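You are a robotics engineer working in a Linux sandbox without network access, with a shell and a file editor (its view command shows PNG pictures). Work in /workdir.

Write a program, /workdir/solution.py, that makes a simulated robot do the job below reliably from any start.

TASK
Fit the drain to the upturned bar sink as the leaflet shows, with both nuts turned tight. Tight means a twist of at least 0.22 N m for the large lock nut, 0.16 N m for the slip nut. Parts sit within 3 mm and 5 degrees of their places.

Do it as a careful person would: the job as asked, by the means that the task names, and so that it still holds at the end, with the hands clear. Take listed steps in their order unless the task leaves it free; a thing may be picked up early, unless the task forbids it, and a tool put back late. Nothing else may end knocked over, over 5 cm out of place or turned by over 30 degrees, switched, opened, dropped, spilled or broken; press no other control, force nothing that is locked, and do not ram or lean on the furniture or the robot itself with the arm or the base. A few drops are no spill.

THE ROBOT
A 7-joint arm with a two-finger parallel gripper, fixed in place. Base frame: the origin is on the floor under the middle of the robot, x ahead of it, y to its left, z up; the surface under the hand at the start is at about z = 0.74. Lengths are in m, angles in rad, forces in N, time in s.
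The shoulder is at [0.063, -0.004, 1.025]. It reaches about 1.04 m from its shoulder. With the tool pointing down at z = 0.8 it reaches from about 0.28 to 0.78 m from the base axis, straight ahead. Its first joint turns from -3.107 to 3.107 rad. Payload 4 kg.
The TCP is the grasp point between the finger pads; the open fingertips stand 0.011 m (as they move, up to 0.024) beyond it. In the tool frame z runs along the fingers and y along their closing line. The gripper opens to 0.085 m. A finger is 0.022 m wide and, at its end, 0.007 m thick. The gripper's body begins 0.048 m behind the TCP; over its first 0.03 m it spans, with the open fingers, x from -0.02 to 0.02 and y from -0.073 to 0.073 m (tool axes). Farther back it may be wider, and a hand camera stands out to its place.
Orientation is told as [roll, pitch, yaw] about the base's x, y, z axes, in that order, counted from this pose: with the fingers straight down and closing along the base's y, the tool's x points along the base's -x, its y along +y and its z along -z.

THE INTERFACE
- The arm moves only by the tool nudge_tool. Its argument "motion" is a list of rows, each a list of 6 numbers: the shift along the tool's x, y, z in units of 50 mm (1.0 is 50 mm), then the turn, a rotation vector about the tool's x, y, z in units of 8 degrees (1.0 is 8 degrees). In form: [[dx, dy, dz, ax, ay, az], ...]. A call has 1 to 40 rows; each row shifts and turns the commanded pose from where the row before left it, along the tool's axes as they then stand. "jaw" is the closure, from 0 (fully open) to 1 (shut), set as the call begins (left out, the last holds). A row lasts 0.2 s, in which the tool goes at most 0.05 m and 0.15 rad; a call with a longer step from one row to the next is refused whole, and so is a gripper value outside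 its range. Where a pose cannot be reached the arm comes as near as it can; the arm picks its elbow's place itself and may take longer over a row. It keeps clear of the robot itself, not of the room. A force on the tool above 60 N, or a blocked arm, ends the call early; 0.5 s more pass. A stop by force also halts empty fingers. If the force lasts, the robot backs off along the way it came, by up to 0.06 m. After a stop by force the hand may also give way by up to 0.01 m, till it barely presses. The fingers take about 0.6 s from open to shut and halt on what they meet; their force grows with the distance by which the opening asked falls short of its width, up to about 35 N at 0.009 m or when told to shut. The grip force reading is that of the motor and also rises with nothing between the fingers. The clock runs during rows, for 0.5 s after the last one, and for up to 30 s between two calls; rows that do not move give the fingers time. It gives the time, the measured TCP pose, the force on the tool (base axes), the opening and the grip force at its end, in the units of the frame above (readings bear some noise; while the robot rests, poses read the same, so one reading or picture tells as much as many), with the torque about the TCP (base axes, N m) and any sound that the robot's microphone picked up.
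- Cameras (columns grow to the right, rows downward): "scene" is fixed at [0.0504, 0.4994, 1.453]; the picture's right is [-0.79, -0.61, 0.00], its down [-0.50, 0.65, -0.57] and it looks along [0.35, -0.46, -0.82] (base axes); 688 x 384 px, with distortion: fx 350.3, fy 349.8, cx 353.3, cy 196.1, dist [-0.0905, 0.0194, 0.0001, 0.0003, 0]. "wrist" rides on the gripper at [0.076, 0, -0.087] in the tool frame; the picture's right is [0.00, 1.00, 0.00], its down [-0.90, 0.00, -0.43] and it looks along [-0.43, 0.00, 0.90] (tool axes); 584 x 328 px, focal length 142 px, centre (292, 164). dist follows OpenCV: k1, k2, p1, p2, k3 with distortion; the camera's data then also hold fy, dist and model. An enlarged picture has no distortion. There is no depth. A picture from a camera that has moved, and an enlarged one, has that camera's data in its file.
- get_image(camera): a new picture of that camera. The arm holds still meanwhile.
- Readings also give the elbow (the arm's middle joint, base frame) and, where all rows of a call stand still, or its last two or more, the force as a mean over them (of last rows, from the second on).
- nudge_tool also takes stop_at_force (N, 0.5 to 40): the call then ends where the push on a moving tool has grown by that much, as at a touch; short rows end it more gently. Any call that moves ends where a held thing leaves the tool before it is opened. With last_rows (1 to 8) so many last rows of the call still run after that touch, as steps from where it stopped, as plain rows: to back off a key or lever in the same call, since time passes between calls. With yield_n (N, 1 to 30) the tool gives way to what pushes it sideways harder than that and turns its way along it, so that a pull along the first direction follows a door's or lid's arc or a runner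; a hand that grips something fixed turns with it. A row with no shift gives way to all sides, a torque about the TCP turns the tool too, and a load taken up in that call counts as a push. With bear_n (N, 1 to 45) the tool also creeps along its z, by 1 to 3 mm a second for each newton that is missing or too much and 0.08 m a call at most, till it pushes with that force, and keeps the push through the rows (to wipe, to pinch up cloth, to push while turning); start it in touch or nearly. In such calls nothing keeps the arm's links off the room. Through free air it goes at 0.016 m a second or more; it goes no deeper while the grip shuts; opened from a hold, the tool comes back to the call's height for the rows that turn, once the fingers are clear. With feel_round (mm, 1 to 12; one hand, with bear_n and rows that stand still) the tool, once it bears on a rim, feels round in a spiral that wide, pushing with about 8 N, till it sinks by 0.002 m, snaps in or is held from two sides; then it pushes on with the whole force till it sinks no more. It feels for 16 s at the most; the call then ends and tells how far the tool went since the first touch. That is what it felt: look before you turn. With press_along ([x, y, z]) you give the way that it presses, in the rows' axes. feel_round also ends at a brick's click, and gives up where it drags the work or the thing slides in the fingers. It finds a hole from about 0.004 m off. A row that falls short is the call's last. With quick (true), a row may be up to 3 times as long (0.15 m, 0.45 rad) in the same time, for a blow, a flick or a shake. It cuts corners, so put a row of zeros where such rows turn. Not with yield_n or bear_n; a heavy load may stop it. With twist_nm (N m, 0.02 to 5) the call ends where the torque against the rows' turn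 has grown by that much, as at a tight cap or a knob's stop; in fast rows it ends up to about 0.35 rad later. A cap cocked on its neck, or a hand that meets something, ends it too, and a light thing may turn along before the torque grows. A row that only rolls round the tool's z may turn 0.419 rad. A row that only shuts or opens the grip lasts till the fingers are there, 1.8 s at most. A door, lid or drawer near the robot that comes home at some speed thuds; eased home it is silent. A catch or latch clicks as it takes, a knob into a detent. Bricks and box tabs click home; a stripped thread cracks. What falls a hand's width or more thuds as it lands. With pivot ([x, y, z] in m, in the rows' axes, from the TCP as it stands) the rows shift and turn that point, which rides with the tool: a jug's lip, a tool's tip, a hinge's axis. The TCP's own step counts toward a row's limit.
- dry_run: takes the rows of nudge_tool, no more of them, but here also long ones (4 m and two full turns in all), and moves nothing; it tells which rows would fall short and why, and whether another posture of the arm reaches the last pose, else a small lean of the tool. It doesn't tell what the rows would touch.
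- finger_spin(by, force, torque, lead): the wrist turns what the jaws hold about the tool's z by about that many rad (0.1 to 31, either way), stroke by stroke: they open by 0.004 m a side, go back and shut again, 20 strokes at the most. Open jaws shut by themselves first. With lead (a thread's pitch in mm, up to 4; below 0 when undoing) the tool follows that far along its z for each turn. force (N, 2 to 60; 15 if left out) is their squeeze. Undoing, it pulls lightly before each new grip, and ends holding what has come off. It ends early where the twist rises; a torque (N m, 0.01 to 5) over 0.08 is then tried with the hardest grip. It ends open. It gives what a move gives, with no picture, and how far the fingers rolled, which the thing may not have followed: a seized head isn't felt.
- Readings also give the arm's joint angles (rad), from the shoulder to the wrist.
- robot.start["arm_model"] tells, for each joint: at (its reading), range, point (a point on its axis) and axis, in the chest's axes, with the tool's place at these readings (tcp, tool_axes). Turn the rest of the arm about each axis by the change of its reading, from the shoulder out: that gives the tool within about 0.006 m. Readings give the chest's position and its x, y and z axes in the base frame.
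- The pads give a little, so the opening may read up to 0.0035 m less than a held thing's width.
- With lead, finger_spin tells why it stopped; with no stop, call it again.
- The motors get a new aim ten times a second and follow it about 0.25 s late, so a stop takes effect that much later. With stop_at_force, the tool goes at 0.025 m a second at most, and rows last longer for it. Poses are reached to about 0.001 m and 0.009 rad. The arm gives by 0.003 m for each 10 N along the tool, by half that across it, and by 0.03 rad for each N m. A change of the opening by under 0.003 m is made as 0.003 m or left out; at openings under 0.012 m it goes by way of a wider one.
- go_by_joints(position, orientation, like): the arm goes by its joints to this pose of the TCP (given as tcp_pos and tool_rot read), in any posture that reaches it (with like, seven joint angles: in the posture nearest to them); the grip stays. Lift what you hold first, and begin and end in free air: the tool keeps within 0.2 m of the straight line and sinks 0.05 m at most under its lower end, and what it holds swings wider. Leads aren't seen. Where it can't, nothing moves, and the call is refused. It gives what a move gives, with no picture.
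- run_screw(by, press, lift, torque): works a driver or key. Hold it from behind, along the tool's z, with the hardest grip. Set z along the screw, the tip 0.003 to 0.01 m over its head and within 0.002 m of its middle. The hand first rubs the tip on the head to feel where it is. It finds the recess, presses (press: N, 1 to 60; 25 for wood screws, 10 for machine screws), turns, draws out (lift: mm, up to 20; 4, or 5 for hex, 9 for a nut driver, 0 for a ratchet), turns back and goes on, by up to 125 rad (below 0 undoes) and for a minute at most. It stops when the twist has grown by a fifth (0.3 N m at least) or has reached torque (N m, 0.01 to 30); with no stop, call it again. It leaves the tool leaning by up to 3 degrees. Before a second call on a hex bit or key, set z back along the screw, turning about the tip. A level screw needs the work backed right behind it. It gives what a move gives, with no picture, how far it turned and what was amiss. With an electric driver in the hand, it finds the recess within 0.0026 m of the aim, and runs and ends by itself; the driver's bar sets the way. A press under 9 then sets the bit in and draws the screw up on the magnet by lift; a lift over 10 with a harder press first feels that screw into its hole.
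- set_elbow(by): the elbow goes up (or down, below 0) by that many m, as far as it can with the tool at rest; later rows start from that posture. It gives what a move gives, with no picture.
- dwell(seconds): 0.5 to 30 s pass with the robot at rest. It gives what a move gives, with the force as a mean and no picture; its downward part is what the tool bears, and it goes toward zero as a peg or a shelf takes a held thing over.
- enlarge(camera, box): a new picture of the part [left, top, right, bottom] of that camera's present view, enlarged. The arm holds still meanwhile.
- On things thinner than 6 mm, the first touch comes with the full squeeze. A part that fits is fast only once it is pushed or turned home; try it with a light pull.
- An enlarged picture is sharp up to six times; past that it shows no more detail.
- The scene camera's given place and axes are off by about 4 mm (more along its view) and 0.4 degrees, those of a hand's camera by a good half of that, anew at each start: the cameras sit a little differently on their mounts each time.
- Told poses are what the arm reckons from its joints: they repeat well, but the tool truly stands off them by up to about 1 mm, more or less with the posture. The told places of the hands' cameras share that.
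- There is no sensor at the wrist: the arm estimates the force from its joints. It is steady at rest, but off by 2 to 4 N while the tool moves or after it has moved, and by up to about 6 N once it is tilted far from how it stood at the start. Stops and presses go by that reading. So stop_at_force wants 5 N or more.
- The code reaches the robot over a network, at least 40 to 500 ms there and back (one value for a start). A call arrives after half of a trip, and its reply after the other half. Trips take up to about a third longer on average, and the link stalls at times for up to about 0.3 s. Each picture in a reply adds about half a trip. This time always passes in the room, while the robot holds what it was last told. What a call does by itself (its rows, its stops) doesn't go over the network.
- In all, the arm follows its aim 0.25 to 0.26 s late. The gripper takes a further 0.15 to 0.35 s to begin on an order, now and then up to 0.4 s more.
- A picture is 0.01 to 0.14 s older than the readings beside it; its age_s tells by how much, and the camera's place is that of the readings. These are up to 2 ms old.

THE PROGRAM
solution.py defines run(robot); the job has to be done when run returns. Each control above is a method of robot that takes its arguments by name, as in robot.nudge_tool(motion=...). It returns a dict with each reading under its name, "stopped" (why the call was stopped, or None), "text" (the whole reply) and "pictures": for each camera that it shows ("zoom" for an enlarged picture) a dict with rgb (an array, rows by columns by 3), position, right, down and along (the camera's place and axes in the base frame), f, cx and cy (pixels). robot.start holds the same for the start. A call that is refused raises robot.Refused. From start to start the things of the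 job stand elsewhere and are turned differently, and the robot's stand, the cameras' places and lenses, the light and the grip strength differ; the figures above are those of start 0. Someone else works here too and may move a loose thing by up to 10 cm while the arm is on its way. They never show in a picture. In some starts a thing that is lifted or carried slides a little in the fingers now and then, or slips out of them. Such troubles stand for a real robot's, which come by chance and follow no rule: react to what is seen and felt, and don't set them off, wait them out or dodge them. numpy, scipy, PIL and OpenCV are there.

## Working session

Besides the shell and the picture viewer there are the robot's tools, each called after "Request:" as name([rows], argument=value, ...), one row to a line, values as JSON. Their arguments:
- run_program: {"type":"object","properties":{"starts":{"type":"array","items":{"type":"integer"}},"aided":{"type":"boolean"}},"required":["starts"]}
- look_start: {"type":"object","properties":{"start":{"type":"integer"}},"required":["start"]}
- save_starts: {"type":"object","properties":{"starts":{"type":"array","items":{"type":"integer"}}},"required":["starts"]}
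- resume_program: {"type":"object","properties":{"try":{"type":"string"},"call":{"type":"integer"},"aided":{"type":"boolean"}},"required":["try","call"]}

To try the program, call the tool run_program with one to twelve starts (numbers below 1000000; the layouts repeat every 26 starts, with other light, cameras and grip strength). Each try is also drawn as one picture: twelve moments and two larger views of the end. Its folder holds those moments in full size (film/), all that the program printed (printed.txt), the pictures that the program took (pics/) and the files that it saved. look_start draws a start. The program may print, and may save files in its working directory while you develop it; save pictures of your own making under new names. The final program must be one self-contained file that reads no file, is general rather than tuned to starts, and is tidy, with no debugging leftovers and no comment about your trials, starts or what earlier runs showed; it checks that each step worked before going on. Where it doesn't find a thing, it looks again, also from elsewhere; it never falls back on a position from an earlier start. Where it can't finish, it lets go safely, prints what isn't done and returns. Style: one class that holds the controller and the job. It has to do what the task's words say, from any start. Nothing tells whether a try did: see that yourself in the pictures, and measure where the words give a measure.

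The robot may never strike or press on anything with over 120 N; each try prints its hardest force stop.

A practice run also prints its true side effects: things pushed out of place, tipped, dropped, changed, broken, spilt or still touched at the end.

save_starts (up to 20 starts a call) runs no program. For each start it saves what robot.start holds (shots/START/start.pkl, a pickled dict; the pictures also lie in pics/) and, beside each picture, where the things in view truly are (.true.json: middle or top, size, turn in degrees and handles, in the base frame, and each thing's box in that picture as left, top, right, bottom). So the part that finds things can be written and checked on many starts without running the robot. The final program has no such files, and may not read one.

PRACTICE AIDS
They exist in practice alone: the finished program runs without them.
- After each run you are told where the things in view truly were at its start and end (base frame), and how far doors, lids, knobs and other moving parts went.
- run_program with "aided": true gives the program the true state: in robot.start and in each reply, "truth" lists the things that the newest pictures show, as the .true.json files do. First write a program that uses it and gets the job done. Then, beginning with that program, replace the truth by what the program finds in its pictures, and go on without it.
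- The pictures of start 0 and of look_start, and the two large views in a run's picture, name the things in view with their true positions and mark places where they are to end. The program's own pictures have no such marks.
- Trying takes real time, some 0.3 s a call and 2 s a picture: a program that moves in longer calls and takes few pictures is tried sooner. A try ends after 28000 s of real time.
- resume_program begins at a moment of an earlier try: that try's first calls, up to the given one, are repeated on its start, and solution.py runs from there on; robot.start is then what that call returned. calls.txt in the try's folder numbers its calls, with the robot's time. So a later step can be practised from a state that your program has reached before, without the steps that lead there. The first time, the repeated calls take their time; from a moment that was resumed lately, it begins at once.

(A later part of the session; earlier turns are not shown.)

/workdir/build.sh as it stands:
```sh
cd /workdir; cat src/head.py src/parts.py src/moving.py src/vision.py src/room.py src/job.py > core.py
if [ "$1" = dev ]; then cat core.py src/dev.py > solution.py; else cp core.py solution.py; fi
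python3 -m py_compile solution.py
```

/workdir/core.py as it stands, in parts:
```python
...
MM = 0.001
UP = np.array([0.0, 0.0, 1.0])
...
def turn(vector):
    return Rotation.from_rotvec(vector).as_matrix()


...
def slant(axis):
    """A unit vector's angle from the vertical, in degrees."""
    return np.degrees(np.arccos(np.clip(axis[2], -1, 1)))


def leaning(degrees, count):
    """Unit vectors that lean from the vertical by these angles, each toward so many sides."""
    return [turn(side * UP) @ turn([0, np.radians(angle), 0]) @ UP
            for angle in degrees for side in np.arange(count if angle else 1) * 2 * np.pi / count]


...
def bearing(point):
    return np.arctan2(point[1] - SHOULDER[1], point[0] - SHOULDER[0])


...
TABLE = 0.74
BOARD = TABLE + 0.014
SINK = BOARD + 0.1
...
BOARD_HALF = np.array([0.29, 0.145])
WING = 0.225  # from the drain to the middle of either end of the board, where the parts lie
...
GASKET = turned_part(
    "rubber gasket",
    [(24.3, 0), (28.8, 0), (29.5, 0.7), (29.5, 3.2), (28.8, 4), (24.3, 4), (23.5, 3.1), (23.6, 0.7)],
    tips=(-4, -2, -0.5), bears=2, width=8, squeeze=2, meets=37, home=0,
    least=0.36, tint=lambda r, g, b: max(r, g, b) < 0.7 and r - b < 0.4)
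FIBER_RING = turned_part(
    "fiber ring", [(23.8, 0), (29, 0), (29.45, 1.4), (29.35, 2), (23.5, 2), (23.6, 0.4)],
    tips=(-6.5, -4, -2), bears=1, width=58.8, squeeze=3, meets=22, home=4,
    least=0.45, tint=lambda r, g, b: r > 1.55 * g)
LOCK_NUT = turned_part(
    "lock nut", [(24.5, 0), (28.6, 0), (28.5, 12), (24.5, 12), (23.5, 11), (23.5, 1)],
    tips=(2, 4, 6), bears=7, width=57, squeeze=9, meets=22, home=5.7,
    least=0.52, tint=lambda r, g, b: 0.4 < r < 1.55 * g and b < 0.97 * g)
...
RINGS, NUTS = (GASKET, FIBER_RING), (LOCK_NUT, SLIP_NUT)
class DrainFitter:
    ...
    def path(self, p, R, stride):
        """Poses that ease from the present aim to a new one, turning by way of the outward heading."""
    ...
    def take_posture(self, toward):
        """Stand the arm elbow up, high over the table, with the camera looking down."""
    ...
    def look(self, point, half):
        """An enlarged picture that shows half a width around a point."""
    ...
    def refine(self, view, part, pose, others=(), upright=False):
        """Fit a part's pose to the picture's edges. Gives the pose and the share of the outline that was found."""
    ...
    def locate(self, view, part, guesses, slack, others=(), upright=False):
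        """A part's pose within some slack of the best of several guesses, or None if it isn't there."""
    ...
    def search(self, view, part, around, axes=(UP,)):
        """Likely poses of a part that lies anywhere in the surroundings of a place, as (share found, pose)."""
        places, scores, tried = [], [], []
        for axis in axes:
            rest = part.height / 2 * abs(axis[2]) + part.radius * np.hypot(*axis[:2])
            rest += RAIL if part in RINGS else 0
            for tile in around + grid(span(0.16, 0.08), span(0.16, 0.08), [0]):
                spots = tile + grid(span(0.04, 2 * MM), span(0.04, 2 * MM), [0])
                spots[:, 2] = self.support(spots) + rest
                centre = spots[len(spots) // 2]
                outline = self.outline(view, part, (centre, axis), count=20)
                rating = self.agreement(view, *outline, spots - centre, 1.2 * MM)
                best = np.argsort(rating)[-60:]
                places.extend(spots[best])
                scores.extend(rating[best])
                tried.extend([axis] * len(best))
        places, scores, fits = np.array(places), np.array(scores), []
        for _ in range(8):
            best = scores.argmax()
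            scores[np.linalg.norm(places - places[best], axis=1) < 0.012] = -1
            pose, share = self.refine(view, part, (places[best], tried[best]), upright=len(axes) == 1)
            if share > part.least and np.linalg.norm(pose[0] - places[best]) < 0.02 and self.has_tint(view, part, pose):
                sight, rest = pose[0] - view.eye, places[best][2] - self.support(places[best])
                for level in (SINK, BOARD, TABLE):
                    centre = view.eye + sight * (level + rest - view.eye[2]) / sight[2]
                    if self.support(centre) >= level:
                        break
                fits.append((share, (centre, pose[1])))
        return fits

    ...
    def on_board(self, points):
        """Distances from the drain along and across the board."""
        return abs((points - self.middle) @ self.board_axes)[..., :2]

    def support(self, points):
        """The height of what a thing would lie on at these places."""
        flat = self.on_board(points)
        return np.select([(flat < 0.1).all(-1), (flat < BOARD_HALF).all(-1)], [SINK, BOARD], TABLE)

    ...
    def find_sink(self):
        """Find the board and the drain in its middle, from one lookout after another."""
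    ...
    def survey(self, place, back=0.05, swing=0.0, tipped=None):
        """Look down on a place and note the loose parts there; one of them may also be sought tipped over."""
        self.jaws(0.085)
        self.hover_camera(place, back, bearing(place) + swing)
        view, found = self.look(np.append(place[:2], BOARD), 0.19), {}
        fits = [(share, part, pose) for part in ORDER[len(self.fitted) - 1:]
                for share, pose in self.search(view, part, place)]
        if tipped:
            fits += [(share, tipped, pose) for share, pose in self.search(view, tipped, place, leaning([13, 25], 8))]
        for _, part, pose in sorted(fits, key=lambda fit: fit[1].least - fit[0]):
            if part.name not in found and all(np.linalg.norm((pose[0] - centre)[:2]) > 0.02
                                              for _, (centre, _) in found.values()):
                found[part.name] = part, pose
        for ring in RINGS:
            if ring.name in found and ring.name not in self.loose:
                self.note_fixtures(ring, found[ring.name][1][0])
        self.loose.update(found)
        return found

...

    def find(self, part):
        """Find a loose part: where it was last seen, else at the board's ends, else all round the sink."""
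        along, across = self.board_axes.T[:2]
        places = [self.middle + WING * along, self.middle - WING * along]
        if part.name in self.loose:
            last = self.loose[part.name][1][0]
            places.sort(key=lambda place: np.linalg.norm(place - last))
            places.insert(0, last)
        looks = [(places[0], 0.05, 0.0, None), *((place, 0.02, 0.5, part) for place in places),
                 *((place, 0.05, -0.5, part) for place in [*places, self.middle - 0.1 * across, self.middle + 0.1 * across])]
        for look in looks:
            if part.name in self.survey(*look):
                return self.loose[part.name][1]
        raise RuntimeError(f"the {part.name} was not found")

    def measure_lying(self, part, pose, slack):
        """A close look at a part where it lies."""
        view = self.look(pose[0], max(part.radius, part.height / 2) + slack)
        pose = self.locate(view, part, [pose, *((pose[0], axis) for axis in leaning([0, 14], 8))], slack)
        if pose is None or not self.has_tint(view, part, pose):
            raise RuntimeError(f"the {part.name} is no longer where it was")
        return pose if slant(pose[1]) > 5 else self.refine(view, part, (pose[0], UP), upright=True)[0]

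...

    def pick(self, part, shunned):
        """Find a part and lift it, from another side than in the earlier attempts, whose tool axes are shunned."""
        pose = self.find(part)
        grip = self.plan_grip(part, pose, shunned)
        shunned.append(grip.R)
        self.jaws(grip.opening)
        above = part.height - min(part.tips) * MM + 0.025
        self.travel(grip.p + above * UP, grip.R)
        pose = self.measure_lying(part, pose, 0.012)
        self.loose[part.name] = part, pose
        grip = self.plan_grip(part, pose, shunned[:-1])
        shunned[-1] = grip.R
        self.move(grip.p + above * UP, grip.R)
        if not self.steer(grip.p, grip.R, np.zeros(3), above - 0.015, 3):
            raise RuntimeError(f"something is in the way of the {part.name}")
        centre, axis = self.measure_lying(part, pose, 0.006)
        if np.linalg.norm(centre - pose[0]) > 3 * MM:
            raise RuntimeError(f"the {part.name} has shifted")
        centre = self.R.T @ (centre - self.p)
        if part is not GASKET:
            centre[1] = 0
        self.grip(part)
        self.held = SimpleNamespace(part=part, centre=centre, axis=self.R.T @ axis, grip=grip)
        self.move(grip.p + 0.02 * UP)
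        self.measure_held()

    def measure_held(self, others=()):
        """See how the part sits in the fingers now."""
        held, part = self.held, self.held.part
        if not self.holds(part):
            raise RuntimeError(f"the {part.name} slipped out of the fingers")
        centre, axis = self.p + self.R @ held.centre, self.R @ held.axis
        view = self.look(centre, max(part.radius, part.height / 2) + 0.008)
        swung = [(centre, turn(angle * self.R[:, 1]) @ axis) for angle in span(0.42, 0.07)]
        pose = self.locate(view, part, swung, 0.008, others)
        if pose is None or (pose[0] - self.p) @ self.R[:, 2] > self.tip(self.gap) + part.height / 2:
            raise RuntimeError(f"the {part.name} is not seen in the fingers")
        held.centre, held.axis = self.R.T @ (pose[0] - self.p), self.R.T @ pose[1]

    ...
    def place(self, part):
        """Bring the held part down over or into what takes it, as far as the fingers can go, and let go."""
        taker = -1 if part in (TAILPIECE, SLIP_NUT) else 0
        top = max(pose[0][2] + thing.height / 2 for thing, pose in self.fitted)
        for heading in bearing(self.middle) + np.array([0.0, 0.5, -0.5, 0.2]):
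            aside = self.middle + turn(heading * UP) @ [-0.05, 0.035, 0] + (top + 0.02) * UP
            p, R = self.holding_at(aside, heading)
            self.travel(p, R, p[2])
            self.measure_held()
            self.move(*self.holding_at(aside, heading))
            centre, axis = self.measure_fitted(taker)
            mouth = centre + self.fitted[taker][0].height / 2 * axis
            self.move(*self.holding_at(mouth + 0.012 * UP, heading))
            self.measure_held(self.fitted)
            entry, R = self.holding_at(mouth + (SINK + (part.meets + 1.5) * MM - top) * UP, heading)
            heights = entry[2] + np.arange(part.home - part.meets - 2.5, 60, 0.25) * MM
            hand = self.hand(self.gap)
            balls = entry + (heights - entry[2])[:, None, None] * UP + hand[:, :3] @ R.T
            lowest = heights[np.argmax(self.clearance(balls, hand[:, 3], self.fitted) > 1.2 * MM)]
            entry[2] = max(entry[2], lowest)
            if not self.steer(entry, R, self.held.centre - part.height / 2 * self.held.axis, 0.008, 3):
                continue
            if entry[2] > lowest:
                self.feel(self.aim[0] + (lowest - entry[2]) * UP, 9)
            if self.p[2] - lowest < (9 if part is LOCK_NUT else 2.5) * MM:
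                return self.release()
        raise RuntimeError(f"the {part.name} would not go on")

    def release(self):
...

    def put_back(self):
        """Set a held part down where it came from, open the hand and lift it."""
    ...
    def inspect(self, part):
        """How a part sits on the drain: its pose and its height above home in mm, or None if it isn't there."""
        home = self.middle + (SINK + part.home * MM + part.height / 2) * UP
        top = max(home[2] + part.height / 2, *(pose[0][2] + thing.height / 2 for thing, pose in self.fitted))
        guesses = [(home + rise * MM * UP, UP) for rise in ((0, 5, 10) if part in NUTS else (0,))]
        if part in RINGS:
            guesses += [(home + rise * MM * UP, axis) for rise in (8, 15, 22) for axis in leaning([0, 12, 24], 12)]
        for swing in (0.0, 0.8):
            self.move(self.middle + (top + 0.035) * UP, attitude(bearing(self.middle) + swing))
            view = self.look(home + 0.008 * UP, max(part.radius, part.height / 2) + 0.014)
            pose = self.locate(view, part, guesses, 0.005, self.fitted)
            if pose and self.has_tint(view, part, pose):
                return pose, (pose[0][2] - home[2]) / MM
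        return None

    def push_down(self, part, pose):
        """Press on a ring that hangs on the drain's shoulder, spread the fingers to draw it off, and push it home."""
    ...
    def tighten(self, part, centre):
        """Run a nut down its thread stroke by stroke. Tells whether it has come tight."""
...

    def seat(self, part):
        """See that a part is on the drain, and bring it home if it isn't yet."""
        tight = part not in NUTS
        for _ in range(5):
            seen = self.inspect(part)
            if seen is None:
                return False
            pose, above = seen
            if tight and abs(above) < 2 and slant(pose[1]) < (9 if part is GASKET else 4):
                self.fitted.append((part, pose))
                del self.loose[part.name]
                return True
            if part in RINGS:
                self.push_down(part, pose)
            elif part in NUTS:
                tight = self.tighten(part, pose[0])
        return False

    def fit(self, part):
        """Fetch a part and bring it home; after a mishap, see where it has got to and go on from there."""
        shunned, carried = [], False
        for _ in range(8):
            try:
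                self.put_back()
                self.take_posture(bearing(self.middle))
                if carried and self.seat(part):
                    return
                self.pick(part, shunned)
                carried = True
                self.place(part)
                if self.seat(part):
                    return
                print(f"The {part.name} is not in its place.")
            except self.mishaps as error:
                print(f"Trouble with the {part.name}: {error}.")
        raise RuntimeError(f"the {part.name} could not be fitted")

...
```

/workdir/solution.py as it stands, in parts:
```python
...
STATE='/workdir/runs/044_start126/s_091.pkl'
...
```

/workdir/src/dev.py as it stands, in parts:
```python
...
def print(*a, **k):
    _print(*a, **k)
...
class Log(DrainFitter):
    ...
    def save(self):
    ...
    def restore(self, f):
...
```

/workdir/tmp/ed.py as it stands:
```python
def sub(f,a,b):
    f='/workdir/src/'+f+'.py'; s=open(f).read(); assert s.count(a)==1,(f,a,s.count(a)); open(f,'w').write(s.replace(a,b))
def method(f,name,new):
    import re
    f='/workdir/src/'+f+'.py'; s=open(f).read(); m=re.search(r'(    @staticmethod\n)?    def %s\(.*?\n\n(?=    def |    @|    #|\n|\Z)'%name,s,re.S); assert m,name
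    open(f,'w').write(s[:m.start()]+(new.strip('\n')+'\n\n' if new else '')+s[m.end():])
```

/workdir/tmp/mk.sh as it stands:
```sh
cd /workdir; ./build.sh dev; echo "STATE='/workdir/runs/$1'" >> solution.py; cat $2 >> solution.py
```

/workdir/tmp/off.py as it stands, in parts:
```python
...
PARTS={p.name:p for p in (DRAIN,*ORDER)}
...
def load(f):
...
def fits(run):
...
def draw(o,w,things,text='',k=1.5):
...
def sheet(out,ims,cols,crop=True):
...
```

View /workdir/tmp/a.png

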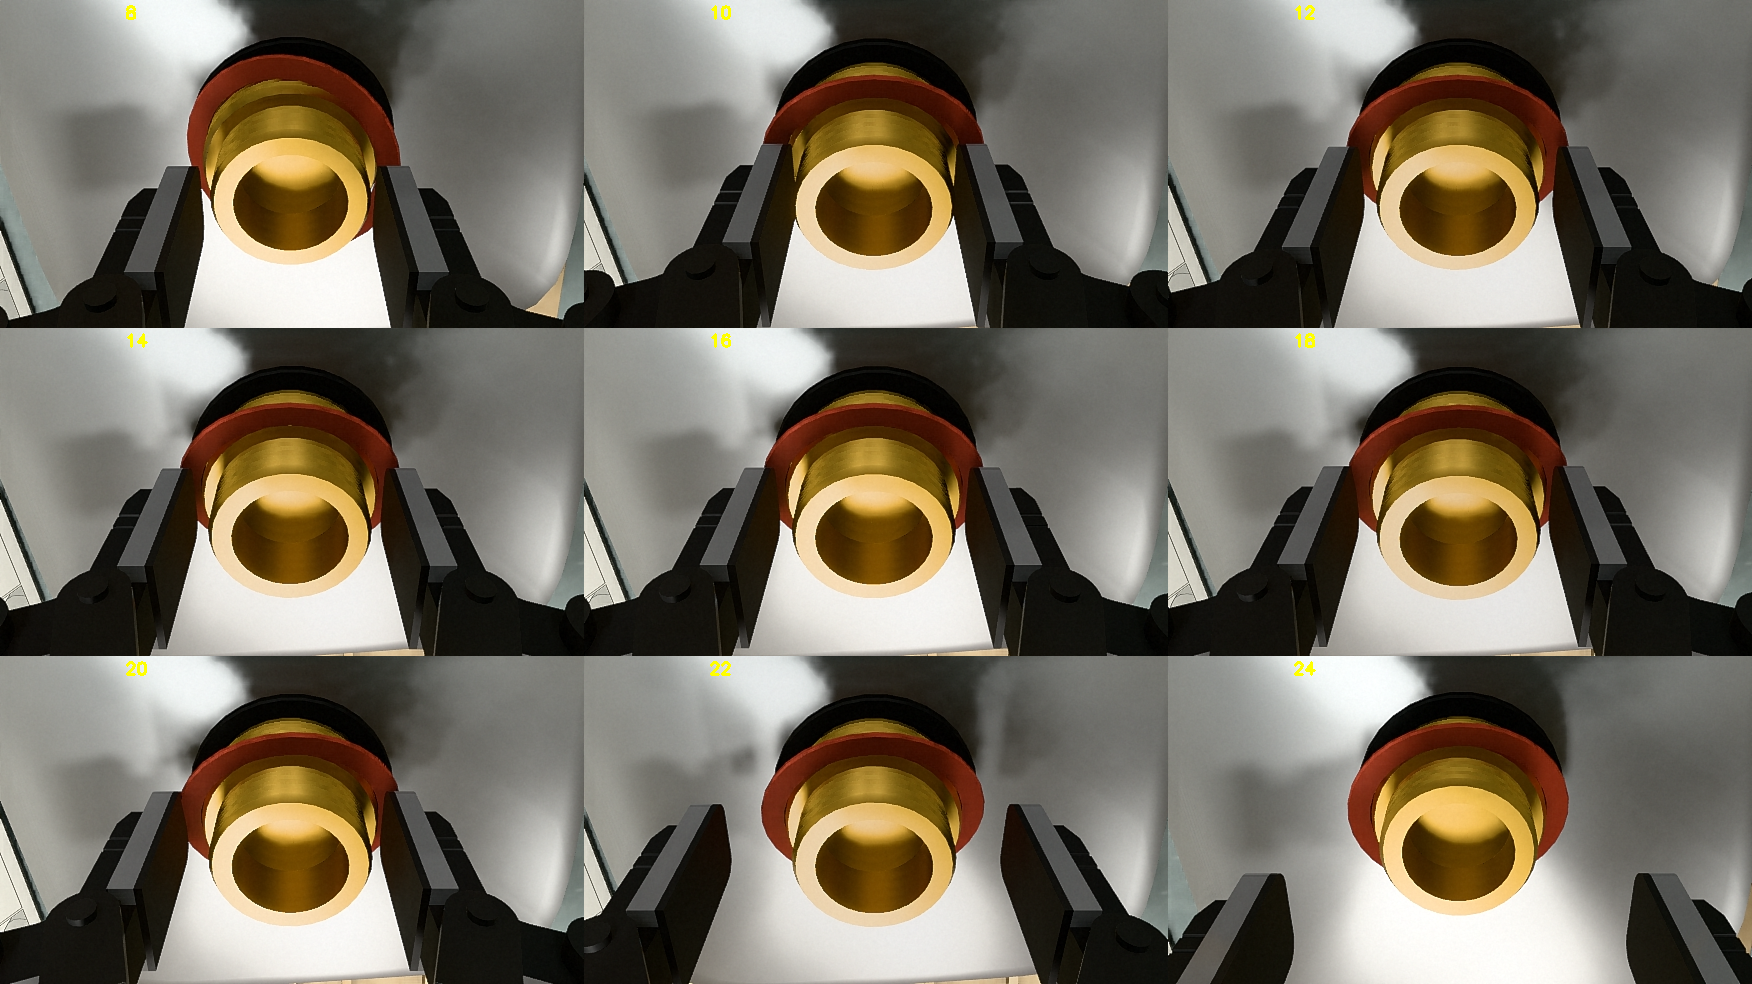

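```bash
cd /workdir && cp -r src tmp/src_v2 && cat > tmp/e15.py <<'EOF'
from ed import *
# height of things at the board's edge
sub('room','''    def support(self, points):
        """The height of what a thing would lie on at these places."""
        flat = self.on_board(points)
        return np.select([(flat < 0.1).all(-1), (flat < BOARD_HALF).all(-1)], [SINK, BOARD], TABLE)''',
'''    def support(self, points, overhang=0.0):
        """The height of what a thing would lie on at these places, if it may overhang the board so far."""
        flat = self.on_board(points)
        return np.select([(flat < 0.1).all(-1), (flat < BOARD_HALF + overhang).all(-1)], [SINK, BOARD], TABLE)''')
sub('vision','if self.support(centre) >= level:','if self.support(centre, 0.012) >= level:')
# survey ignores the drain itself
sub('job','''        view, found = self.look(np.append(place[:2], BOARD), 0.19), {}
''','''        view, found, taken = self.look(np.append(place[:2], BOARD), 0.19), {}, [self.middle]
''')
sub('job','''            if part.name not in found and all(np.linalg.norm((pose[0] - centre)[:2]) > 0.02
                                              for _, (centre, _) in found.values()):
                found[part.name] = part, pose
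''','''            if part.name not in found and np.linalg.norm((taken - pose[0])[:, :2], axis=1).min() > 0.02:
                found[part.name] = part, pose
                taken.append(pose[0])
''')
sub('job','def find(self, part):','def find(self, part, swing):')
sub('job','''        looks = [(places[0], 0.05, 0.0, None), *((place, 0.02, 0.5, part) for place in places),
                 *((place, 0.05, -0.5, part) for place in [*places, self.middle - 0.1 * across, self.middle + 0.1 * across])]
''','''        sides = [self.middle - 0.1 * across, self.middle + 0.1 * across]
        looks = [(places[0], 0.05, swing, None), *((place, 0.02, swing + 0.5, part) for place in places),
                 *((place, 0.05, swing - 0.5, part) for place in places + sides)]
''')
sub('job','''        pose = self.locate(view, part, [pose, *((pose[0], axis) for axis in leaning([0, 14], 8))], slack)
''','''        pose = self.locate(view, part, [pose, *((pose[0], axis) for axis in leaning([0, 14], 8))], slack, self.fitted)
''')
sub('job','self.refine(view, part, (pose[0], UP), upright=True)[0]','self.refine(view, part, (pose[0], UP), self.fitted, upright=True)[0]')
sub('job','''    def pick(self, part, shunned):
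        """Find a part and lift it, from another side than in the earlier attempts, whose tool axes are shunned."""
        pose = self.find(part)
''','''    def pick(self, part, pose, shunned):
        """Lift a part, from another side than in the earlier attempts, whose tool axes are shunned."""
''')
sub('job','def measure_held(self, others=()):','def measure_held(self):')
sub('job','pose = self.locate(view, part, swung, 0.008, others)','pose = self.locate(view, part, swung, 0.008, self.fitted)')
sub('job','self.measure_held(self.fitted)','self.measure_held()')
sub('job','''            if self.p[2] - lowest < (9 if part is LOCK_NUT else 2.5) * MM:
                return self.release()
''','''            if part is FIBER_RING:  # it tips in the fingers, unfelt, if it catches on the drain's shoulder
                self.measure_held()
                if slant(self.R @ self.held.axis) > 7:
                    continue
            if self.p[2] - lowest < (9 if part is LOCK_NUT else 2.5) * MM:
                return self.release()
''')
sub('job','''            if part in RINGS:
                self.push_down(part, pose)
            elif part in NUTS:
                tight = self.tighten(part, pose[0])
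''','''            if part in NUTS:
                tight = self.tighten(part, pose[0])
            elif part is GASKET or (part is FIBER_RING and above < 6):
                self.push_down(part, pose)
            else:  # a stiff part that sits askew only jams if it is pushed
                self.pick(part, pose, shunned)
                self.place(part)
''')
sub('job','def seat(self, part):','def seat(self, part, shunned):')
sub('job','''        for _ in range(8):
            try:
                self.put_back()''','''        for swing in (0.0, 0.3, -0.3) * 3:
            try:
                self.put_back()''')
sub('job','if carried and self.seat(part):','if carried and self.seat(part, shunned):')
sub('job','self.pick(part, shunned)\n                carried','self.pick(part, self.find(part, swing), shunned)\n                carried')
sub('job','                if self.seat(part):','                if self.seat(part, shunned):')
sub('dev','''    def seat(self, part):
        self.save(); return super().seat(part)''','''    def seat(self, part, *a):
        self.save(); return super().seat(part, *a)''')
EOF
python3 tmp/e15.py && cat > tmp/wedge1.py <<'EOF'

def run(robot):
    o = Log(robot); o.restore(STATE); o.aim = o.p, o.R
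    print('seated', o.seat(FIBER_RING, []))
EOF
sh tmp/mk.sh 044_start126/s_091.pkl tmp/wedge1.py && echo built
```

```text
built
```

Request:
resume_program(try="044_start126", call=91, aided=true)

```text
start 126: the program ran to its end; ended at 245 s after 46 calls; force stops 0; side effects: none; picture: runs/046_start126/film.png
truly, at the start (base frame, m): rubber gasket middle [0.515, 0.015, 0.764], turned -90.0 degrees; fiber ring middle [0.605, 0.015, 0.763], turned -90.0 degrees; collared washer middle [0.511, -0.482, 0.761], turned 100.0 degrees; flanged tailpiece middle [0.732, -0.399, 0.791], turned 75.0 degrees; large lock nut middle [0.695, 0.015, 0.76], turned -90.0 degrees; slip nut middle [0.601, -0.455, 0.761], turned 26.0 degrees
truly, at the end (base frame, m): rubber gasket middle [0.604, -0.2, 0.856], turned -113.0 degrees; fiber ring middle [0.605, -0.201, 0.859], turned 173.0 degrees; collared washer middle [0.511, -0.482, 0.761], turned 100.0 degrees; flanged tailpiece middle [0.732, -0.399, 0.791], turned 75.0 degrees; large lock nut middle [0.695, 0.015, 0.76], turned -90.0 degrees; slip nut middle [0.601, -0.455, 0.761], turned 26.0 degrees; upturned bar sink middle [0.605, -0.2, 0.822], turned -90.0 degrees; sink drain board middle [0.605, -0.2, 0.752], turned -90.0 degrees; leaflet middle [0.877, -0.136, 0.873], turned -92.0 degrees
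seated True
```

```bash
cd /workdir && cat runs/046_start126/log.txt | cut -c1-170; ls runs/044_start12[3-9]/s_* runs/044_start13[0-2]/s_* | grep -v "s_[1-5]" | tr '\n' ' '; grep -H "===== fiber" runs/044_*/log.txt
```

```text
  2   183   loc fiber ring OK  0.87 [606.3, -199.5, 869.9] d [0.5, 0.5, 10.9] slant 15.9
  2   183 grip fiber ring [608.6, -199.8, 881.6] open 73 swing 0.3 lean 5
  3   186   jaws 73 -> 72.7 Mz -0.10
  7   192   loc fiber ring OK  0.84 [606.5, -199.7, 869.5] d [0.2, -0.2, -0.4] slant 15.2
  7   192 grip fiber ring [608.6, -199.9, 881.3] open 73 swing 0.3 lean 5
 12   200   steer err [0.28, -0.08, 0.01] F [-0.5, 0.0, -1.6]
 13   200   loc fiber ring OK  0.83 [606.4, -199.7, 869.9] d [-0.1, 0.1, 0.3] slant 14.8
 14   206   jaws 56 -> 58.0 Mz 0.08
 16   207   loc fiber ring OK  0.83 [606.0, -198.4, 889.5] d [-0.0, 0.6, -0.6] slant 15.0
 16   207   held [-0.2, -0.6, 12.3] [4.6, 0.2] gap 58.0 moved 0.9
 19   212   loc fiber ring OK  0.81 [570.7, -149.3, 912.4] d [-0.3, 0.2, -0.2] slant 0.4
 19   212   held [-0.6, -0.6, 12.5] [4.6, 0.2] gap 58.0 moved 0.4
 21   213   loc drain OK  0.81 [606.1, -199.7, 873.1] d [0.4, 0.4, 0.3] slant 0.0
 23   216   loc fiber ring OK  0.79 [605.9, -200.2, 904.6] d [-0.2, -0.3, -0.1] slant 0.2
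 23   216   held [-0.7, -0.3, 12.5] [4.4, 0.2] gap 58.0 moved 0.3
 27   221   steer err [0.01, 0.39, 0.02] F [-0.1, -1.0, -1.5]
 28   223   feel False off [-0.09, 0.18, 1.56] F [-1.4, -1.1, 0.4]
 29   223   loc fiber ring OK  0.86 [606.2, -199.8, 869.8] d [0.0, 0.1, 0.6] slant 15.0
 29   223   held [-0.7, -0.4, 12.0] [18.6, 2.6] gap 57.6 moved 0.6
 32   228   loc fiber ring OK  0.80 [551.7, -172.6, 912.7] d [0.5, 0.2, 0.1] slant 0.5
 32   228   held [-0.1, -0.5, 12.0] [18.7, 2.5] gap 57.1 moved 0.6
 34   230   loc drain OK  0.80 [605.9, -199.7, 873.3] d [0.1, 0.3, 0.5] slant 0.0
 36   232   loc fiber ring OK  0.85 [606.0, -198.7, 905.1] d [0.1, 0.2, -0.1] slant 0.6
 36   232   held [0.0, -0.7, 12.1] [18.8, 2.4] gap 57.1 moved 0.2
 40   237   steer err [-0.16, -0.45, 0.27] F [-1.6, 0.3, -1.5]
 41   239   feel False off [-0.21, 0.23, 0.54] F [-0.3, -0.7, -0.9]
 42   239   loc fiber ring OK  0.84 [605.5, -200.4, 872.9] d [-0.2, -0.3, 0.0] slant 0.7
 42   239   held [-0.2, -0.4, 12.1] [17.9, 2.3] gap 57.1 moved 0.3
 43   241   jaws 73 -> 73.2 Mz 0.18
 46   245   loc fiber ring OK  0.80 [606.3, -200.5, 859.5] d [0.5, -0.4, 0.5] slant 1.0
 46   245 PUT seated True {'rubbe': [0.604, -0.2, 0.856], 'fiber': [0.605, -0.201, 0.859], 'colla': [0.511, -0.482, 0.761], 'flang': [0.732, -0.399, 0.791], 'large': [0.6
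runs/044_start123/s_022.pkl runs/044_start123/s_054.pkl runs/044_start123/s_068.pkl runs/044_start124/s_022.pkl runs/044_start124/s_054.pkl runs/044_start124/s_068.pkl runs/044_start125/s_021.pkl runs/044_start125/s_053.pkl runs/044_start125/s_055.pkl runs/044_start125/s_090.pkl runs/044_start125/s_092.pkl runs/044_start126/s_022.pkl runs/044_start126/s_054.pkl runs/044_start126/s_056.pkl runs/044_start126/s_091.pkl runs/044_start127/s_021.pkl runs/044_start127/s_053.pkl runs/044_start127/s_067.pkl runs/044_start128/s_022.pkl runs/044_start128/s_054.pkl runs/044_start128/s_068.pkl runs/044_start129/s_022.pkl runs/044_start129/s_054.pkl runs/044_start129/s_068.pkl runs/044_start130/s_022.pkl runs/044_start130/s_054.pkl runs/044_start130/s_056.pkl runs/044_start130/s_091.pkl runs/044_start130/s_093.pkl runs/044_start131/s_022.pkl runs/044_start131/s_054.pkl runs/044_start131/s_056.pkl runs/044_start131/s_091.pkl runs/044_start131/s_093.pkl runs/044_start132/s_021.pkl runs/044_start132/s_053.pkl runs/044_start132/s_055.pkl runs/044_start132/s_090.pkl runs/044_start132/s_092.pkl runs/044_start121/log.txt: 55   118 ===== fiber ring
runs/044_start122/log.txt: 56   121 ===== fiber ring
runs/044_start123/log.txt: 68   132 ===== fiber ring
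runs/044_start124/log.txt: 68   138 ===== fiber ring
runs/044_start125/log.txt: 55   132 ===== fiber ring
runs/044_start126/log.txt: 56   114 ===== fiber ring
runs/044_start127/log.txt: 67   132 ===== fiber ring
runs/044_start128/log.txt: 68   130 ===== fiber ring
runs/044_start129/log.txt: 68   139 ===== fiber ring
runs/044_start130/log.txt: 56   113 ===== fiber ring
runs/044_start131/log.txt: 56   127 ===== fiber ring
runs/044_start132/log.txt: 55   114 ===== fiber ring
```

```bash
cd /workdir
cat > tmp/wedge2.py <<'EOF'

class T(Log):
    offset = None; lowered = False
    def steer(self, p, R, point, *a):
        if self.held and self.offset is not None:
            self.lowered = True
            return super().steer(p + self.offset, R, point, *a)
        return super().steer(p, R, point, *a)
    def measure_held(self):
        super().measure_held()
        if self.lowered:
            self.lowered = False; self.held.axis = self.R.T @ UP
def run(robot):
    o = T(robot); o.find_sink()
    for side in (-1, 1): o.survey(o.middle + side * WING * o.board_axes[:, 0])
    o.fit(GASKET); part = FIBER_RING; shunned = []
    o.take_posture(bearing(o.middle)); o.pick(part, o.find(part, 0), shunned)
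    a0 = (o.middle[1] * 1e4) % 1
    try:
        for a in (0, 3.14, 0.9, 2.2, 4.0):
            o.offset = turn((bearing(o.middle) + a) * UP) @ [1.3 * MM, 0, 0]
            o.place(part); o.offset = None
            seen = o.inspect(part)
            print('dir', a, seen and (round(seen[1], 1), round(slant(seen[0][1]), 1)))
            if not seen or seen[1] < 6: break
            o.pick(part, seen[0], [])
        else: o.place(part)
        print('seated', o.seat(part, shunned))
    except RuntimeError as e: print('ERR', e)
    o.put_back()
EOF
sh tmp/mk.sh none tmp/wedge2.py && echo built
```

```text
built
```

Request:
run_program(starts=[122,126,127,129,130,131], aided=true)

```text
start 122: the program ran to its end; ended at 335 s after 200 calls; force stops 0; side effects: none; picture: runs/047_start122/film.png
truly, at the start (base frame, m): rubber gasket middle [0.735, -0.115, 0.764], turned 90.0 degrees; fiber ring middle [0.645, -0.115, 0.763], turned 90.0 degrees; collared washer middle [0.673, 0.321, 0.761], turned -83.0 degrees; flanged tailpiece middle [0.562, 0.282, 0.791], turned -91.0 degrees; large lock nut middle [0.555, -0.115, 0.76], turned 90.0 degrees; slip nut middle [0.535, 0.388, 0.761], turned 38.0 degrees; leaflet middle [0.375, 0.026, 0.873], turned 91.0 degrees; upturned bar sink middle [0.645, 0.1, 0.822], turned 90.0 degrees; sink drain board middle [0.645, 0.1, 0.752], turned 90.0 degrees
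truly, at the end (base frame, m): rubber gasket middle [0.644, 0.101, 0.856], turned 99.0 degrees; fiber ring middle [0.644, 0.101, 0.859], turned -175.0 degrees; collared washer middle [0.673, 0.321, 0.761], turned -82.0 degrees; flanged tailpiece middle [0.562, 0.282, 0.791], turned -91.0 degrees; large lock nut middle [0.555, -0.115, 0.76], turned 90.0 degrees; slip nut middle [0.535, 0.388, 0.761], turned 38.0 degrees; upturned bar sink middle [0.644, 0.101, 0.822], turned 90.0 degrees; sink drain board middle [0.645, 0.1, 0.752], turned 90.0 degrees; leaflet middle [0.375, 0.026, 0.873], turned 91.0 degrees
dir 0 (np.float64(10.4), np.float64(17.5))
dir 3.14 (np.float64(11.3), np.float64(15.9))
dir 0.9 (np.float64(11.2), np.float64(20.7))
dir 2.2 (np.float64(-0.5), np.float64(0.3))
seated True

start 126: the program ran to its end; ended at 201 s after 104 calls; force stops 0; side effects: none; picture: runs/047_start126/film.png
truly, at the start (base frame, m): rubber gasket middle [0.515, 0.015, 0.764], turned -90.0 degrees; fiber ring middle [0.605, 0.015, 0.763], turned -90.0 degrees; collared washer middle [0.511, -0.482, 0.761], turned 100.0 degrees; flanged tailpiece middle [0.732, -0.399, 0.791], turned 75.0 degrees; large lock nut middle [0.695, 0.015, 0.76], turned -90.0 degrees; slip nut middle [0.601, -0.455, 0.761], turned 26.0 degrees
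truly, at the end (base frame, m): rubber gasket middle [0.605, -0.201, 0.856], turned -107.0 degrees; fiber ring middle [0.606, -0.201, 0.87], turned 163.0 degrees; collared washer middle [0.511, -0.482, 0.761], turned 100.0 degrees; flanged tailpiece middle [0.732, -0.399, 0.791], turned 75.0 degrees; large lock nut middle [0.695, 0.015, 0.76], turned -90.0 degrees; slip nut middle [0.601, -0.455, 0.761], turned 26.0 degrees; upturned bar sink middle [0.605, -0.2, 0.822], turned -90.0 degrees; sink drain board middle [0.605, -0.2, 0.752], turned -90.0 degrees; leaflet middle [0.877, -0.136, 0.873], turned -92.0 degrees
dir 0 (np.float64(11.5), np.float64(20.6))
ERR the fiber ring is no longer where it was

start 127: the program ran to its end; ended at 290 s after 181 calls; force stops 0; side effects: none; picture: runs/047_start127/film.png
truly, at the start (base frame, m): rubber gasket middle [0.515, -0.085, 0.764], turned -90.0 degrees; fiber ring middle [0.605, -0.085, 0.763], turned -90.0 degrees; collared washer middle [0.485, -0.469, 0.761], turned 107.0 degrees; flanged tailpiece middle [0.618, -0.47, 0.791], turned 151.0 degrees; large lock nut middle [0.695, -0.085, 0.76], turned -90.0 degrees; slip nut middle [0.604, -0.553, 0.761], turned -164.0 degrees
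truly, at the end (base frame, m): rubber gasket middle [0.605, -0.3, 0.856], turned -119.0 degrees; fiber ring middle [0.605, -0.3, 0.859], turned -14.0 degrees; collared washer middle [0.485, -0.469, 0.761], turned 107.0 degrees; flanged tailpiece middle [0.618, -0.47, 0.791], turned 151.0 degrees; large lock nut middle [0.695, -0.085, 0.76], turned -90.0 degrees; slip nut middle [0.604, -0.553, 0.761], turned -164.0 degrees; upturned bar sink middle [0.605, -0.3, 0.822], turned -90.0 degrees; sink drain board middle [0.605, -0.3, 0.752], turned -90.0 degrees; leaflet middle [0.874, -0.269, 0.873], turned -91.0 degrees
dir 0 (np.float64(11.0), np.float64(14.6))
dir 3.14 (np.float64(11.0), np.float64(18.5))
dir 0.9 (np.float64(-0.1), np.float64(0.4))
seated True

start 129: the program ran to its end; ended at 268 s after 151 calls; force stops 0; side effects: none; picture: runs/047_start129/film.png
truly, at the start (base frame, m): rubber gasket middle [0.515, 0.265, 0.764], turned -90.0 degrees; fiber ring middle [0.605, 0.265, 0.763], turned -90.0 degrees; collared washer middle [0.519, -0.114, 0.761], turned 3.0 degrees; flanged tailpiece middle [0.663, -0.118, 0.791], turned -92.0 degrees; large lock nut middle [0.708, 0.237, 0.76], turned 102.0 degrees; slip nut middle [0.59, -0.187, 0.761], turned 35.0 degrees; upturned bar sink middle [0.605, 0.05, 0.822], turned -90.0 degrees; scrap tray middle [0.6, -0.395, 0.753], turned -90.0 degrees
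truly, at the end (base frame, m): rubber gasket middle [0.605, 0.049, 0.856], turned -87.0 degrees; fiber ring middle [0.605, 0.049, 0.859], turned 173.0 degrees; collared washer middle [0.519, -0.114, 0.761], turned 3.0 degrees; flanged tailpiece middle [0.663, -0.118, 0.791], turned -92.0 degrees; large lock nut middle [0.708, 0.237, 0.76], turned 102.0 degrees; slip nut middle [0.59, -0.187, 0.761], turned 35.0 degrees; upturned bar sink middle [0.605, 0.05, 0.822], turned -90.0 degrees; sink drain board middle [0.605, 0.05, 0.752], turned -90.0 degrees; leaflet middle [0.88, 0.076, 0.873], turned -92.0 degrees
dir 0 (np.float64(10.0), np.float64(17.4))
dir 3.14 (np.float64(-0.6), np.float64(0.3))
seated True

start 130: the program ran to its end; ended at 211 s after 116 calls; force stops 0; side effects: none; picture: runs/047_start130/film.png
truly, at the start (base frame, m): rubber gasket middle [0.685, -0.165, 0.764], turned 90.0 degrees; fiber ring middle [0.595, -0.165, 0.763], turned 90.0 degrees; collared washer middle [0.7, 0.213, 0.761], turned -73.0 degrees; flanged tailpiece middle [0.505, 0.265, 0.791], turned 90.0 degrees; large lock nut middle [0.507, -0.129, 0.76], turned 68.0 degrees; slip nut middle [0.672, 0.289, 0.761], turned -45.0 degrees; leaflet middle [0.323, 0.038, 0.873], turned 90.0 degrees
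truly, at the end (base frame, m): rubber gasket middle [0.595, 0.051, 0.856], turned 95.0 degrees; fiber ring middle [0.596, 0.05, 0.87], turned 180.0 degrees; collared washer middle [0.7, 0.213, 0.761], turned -73.0 degrees; flanged tailpiece middle [0.505, 0.265, 0.791], turned 90.0 degrees; large lock nut middle [0.507, -0.129, 0.76], turned 68.0 degrees; slip nut middle [0.672, 0.289, 0.761], turned -45.0 degrees; upturned bar sink middle [0.595, 0.05, 0.822], turned 90.0 degrees; sink drain board middle [0.595, 0.05, 0.752], turned 90.0 degrees; leaflet middle [0.323, 0.038, 0.873], turned 90.0 degrees
dir 0 (np.float64(10.2), np.float64(23.1))
ERR the fiber ring has shifted

start 131: the program ran to its end; ended at 280 s after 142 calls; force stops 0; side effects: none; picture: runs/047_start131/film.png
truly, at the start (base frame, m): rubber gasket middle [0.515, -0.035, 0.764], turned -90.0 degrees; fiber ring middle [0.605, -0.035, 0.763], turned -90.0 degrees; collared washer middle [0.518, -0.525, 0.761], turned 12.0 degrees; flanged tailpiece middle [0.748, -0.431, 0.791], turned 14.0 degrees; large lock nut middle [0.723, -0.057, 0.76], turned -29.0 degrees; slip nut middle [0.622, -0.526, 0.761], turned 36.0 degrees
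truly, at the end (base frame, m): rubber gasket middle [0.605, -0.25, 0.856], turned -118.0 degrees; fiber ring middle [0.605, -0.25, 0.87], turned 133.0 degrees; collared washer middle [0.518, -0.525, 0.761], turned 12.0 degrees; flanged tailpiece middle [0.748, -0.431, 0.791], turned 14.0 degrees; large lock nut middle [0.723, -0.057, 0.76], turned -29.0 degrees; slip nut middle [0.622, -0.526, 0.761], turned 36.0 degrees; upturned bar sink middle [0.605, -0.25, 0.822], turned -90.0 degrees; sink drain board middle [0.605, -0.25, 0.752], turned -90.0 degrees; leaflet middle [0.88, -0.25, 0.873], turned -90.0 degrees
dir 0 (np.float64(11.0), np.float64(14.6))
ERR the fiber ring has shifted
```

```bash
cd /workdir && for s in 126 130 131 122; do echo "## $s"; sed -n '/PUT dir 0/,$p' runs/047_start$s/log.txt | cut -c1-140 | head -14; grep -B1 "PUT dir 0" runs/047_start$s/log.txt | head -1; done; ls runs/047_start1{26,30,31}/v_* | grep "v_09\|v_1" | tr '\n' ' '
```

```text
## 126
 92   181 PUT dir 0 (np.float64(11.5), np.float64(20.6)) {'rubbe': [0.605, -0.201, 0.856], 'fiber': [0.606, -0.201, 0.87], 'colla': [0.511, 
 92   181 grip fiber ring [609.2, -200.8, 882.2] open 73 swing 0.0 lean 10
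 93   183   jaws 73 -> 73.6 Mz -0.01
 97   188   loc fiber ring OK  0.91 [602.3, -200.2, 861.3] d [-4.9, -0.0, -9.2] slant 35.0
 97   188 grip fiber ring [614.0, -198.4, 876.4] open 73 swing 0.6 lean 30
102   198   steer err [-0.09, -0.15, -0.35] F [0.2, 0.1, -1.7]
103   198   loc fiber ring OK  0.54 [596.0, -205.1, 860.2] d [-6.3, -4.9, -1.1] slant 9.8
103   198   NO TINT fiber ring
103   198 PUT ERR the fiber ring is no longer where it was {'rubbe': [0.605, -0.201, 0.856], 'fiber': [0.606, -0.201, 0.87], 'colla': [0.511
 92   181   loc fiber ring OK  0.89 [607.1, -200.2, 870.5] d [1.3, -0.1, 11.5] slant 20.6
## 130
104   193 PUT dir 0 (np.float64(10.2), np.float64(23.1)) {'rubbe': [0.595, 0.051, 0.856], 'fiber': [0.596, 0.05, 0.87], 'colla': [0.7, 0.213
104   193 grip fiber ring [598.1, 49.8, 880.8] open 73 swing -0.1 lean 10
105   196   jaws 73 -> 72.9 Mz 0.27
109   200   loc fiber ring OK  0.86 [595.8, 50.0, 869.2] d [0.4, -0.0, -0.0] slant 22.1
109   200 grip fiber ring [599.3, 49.8, 880.6] open 73 swing -0.1 lean 5
114   208   steer err [0.09, 0.75, -0.04] F [-1.1, -0.3, 1.2]
115   208   loc fiber ring OK  0.87 [592.9, 49.7, 865.0] d [-2.9, -0.2, -4.2] slant 25.5
115   208 PUT ERR the fiber ring has shifted {'rubbe': [0.595, 0.051, 0.856], 'fiber': [0.596, 0.05, 0.87], 'colla': [0.7, 0.213, 0.761], 'f
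104   193   loc fiber ring OK  0.87 [595.4, 50.0, 869.2] d [1.3, -0.1, 10.2] slant 23.1
## 131
130   257 PUT dir 0 (np.float64(11.0), np.float64(14.6)) {'rubbe': [0.605, -0.25, 0.856], 'fiber': [0.605, -0.25, 0.87], 'colla': [0.518, -0
130   257 grip fiber ring [606.0, -253.0, 881.8] open 73 swing -0.7 lean 5
131   260   jaws 73 -> 72.8 Mz -0.18
135   267   loc fiber ring OK  0.79 [605.0, -251.8, 869.9] d [0.2, -0.4, -0.0] slant 14.3
135   267 grip fiber ring [606.2, -253.4, 881.8] open 73 swing -0.7 lean 5
140   277   steer err [0.24, -0.19, 0.05] F [1.5, -2.0, 0.8]
141   277   loc fiber ring OK  0.79 [603.8, -246.1, 862.0] d [-1.2, 5.8, -7.9] slant 18.8
141   277 PUT ERR the fiber ring has shifted {'rubbe': [0.605, -0.25, 0.856], 'fiber': [0.605, -0.25, 0.87], 'colla': [0.518, -0.525, 0.761]
130   257   loc fiber ring OK  0.84 [604.8, -251.4, 870.0] d [0.3, -0.1, 11.0] slant 14.6
## 122
104   204 PUT dir 0 (np.float64(10.4), np.float64(17.5)) {'rubbe': [0.645, 0.101, 0.856], 'fiber': [0.646, 0.1, 0.87], 'colla': [0.673, 0.32
104   204 grip fiber ring [647.7, 101.3, 881.0] open 73 swing 0.1 lean 5
105   207   jaws 73 -> 72.9 Mz 0.08
107   210   ELBOW [0.4101, 0.0509, 1.2529] [0.159, 0.998, -0.072, 0.342, 0.065, 2.021, 0.086]
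109   212   loc fiber ring OK  0.84 [645.3, 101.0, 869.2] d [0.1, 0.1, -0.2] slant 17.2
109   212 grip fiber ring [647.8, 101.4, 880.9] open 73 swing 0.1 lean 5
114   221   steer err [0.49, 0.11, -0.79] F [1.7, -1.2, 2.0]
115   221   loc fiber ring OK  0.80 [645.4, 100.5, 869.5] d [0.1, -0.4, 0.3] slant 16.5
116   223   jaws 56 -> 58.8 Mz 0.07
118   224   loc fiber ring OK  0.82 [644.3, 100.9, 890.3] d [-0.1, 0.4, -0.3] slant 17.3
118   224   held [-0.7, -0.4, 11.3] [5.1, 0.3] gap 58.8 moved 0.5
121   228   loc fiber ring OK  0.77 [588.9, 126.2, 912.0] d [0.1, -0.2, -0.1] slant 0.1
121   228   held [-0.6, -0.2, 11.4] [5.1, 0.2] gap 58.8 moved 0.2
123   230   loc drain OK  0.81 [644.6, 100.8, 872.6] d [0.0, 0.1, 0.1] slant 0.0
104   204   loc fiber ring OK  0.90 [645.2, 100.8, 869.4] d [0.6, 0.2, 10.4] slant 17.5
runs/047_start126/v_092.pkl runs/047_start126/v_097.pkl runs/047_start126/v_103.pkl runs/047_start130/v_090.pkl runs/047_start130/v_092.pkl runs/047_start130/v_094.pkl runs/047_start130/v_100.pkl runs/047_start130/v_104.pkl runs/047_start130/v_109.pkl runs/047_start130/v_115.pkl runs/047_start131/v_090.pkl runs/047_start131/v_092.pkl runs/047_start131/v_094.pkl runs/047_start131/v_100.pkl runs/047_start131/v_103.pkl runs/047_start131/v_105.pkl runs/047_start131/v_107.pkl runs/047_start131/v_113.pkl runs/047_start131/v_116.pkl runs/047_start131/v_118.pkl runs/047_start131/v_120.pkl runs/047_start131/v_126.pkl runs/047_start131/v_130.pkl runs/047_start131/v_135.pkl runs/047_start131/v_141.pkl 
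```

```bash
cd /workdir && cat > tmp/t8.py <<'EOF'
import sys; sys.path.insert(0,'/workdir/tmp')
from off import *
ims=[]
for a in sys.argv[1:]:
    run,n=a.split('@'); run='runs/'+run; n=int(n)
    o,w=load('%s/v_%03d.pkl'%(run,n)); f=[f for f in fits(run) if f['n']==n][0]
    oth=[(PARTS[k],q) for k,q in f['others']]
    ims.append(cv2.resize(draw(o,w,[(PARTS[f['part']],f['pose'],oth)],'%s %d %.2f'%(run[-3:],n,f['share']),1.5),(876,492)))
sheet('tmp/a.png',ims,3,True)
EOF
python3 tmp/t8.py 047_start126@92 047_start126@97 047_start126@103 047_start130@104 047_start130@109 047_start130@115 047_start131@130 047_start131@135 047_start131@141
```

```text
(no output)
```

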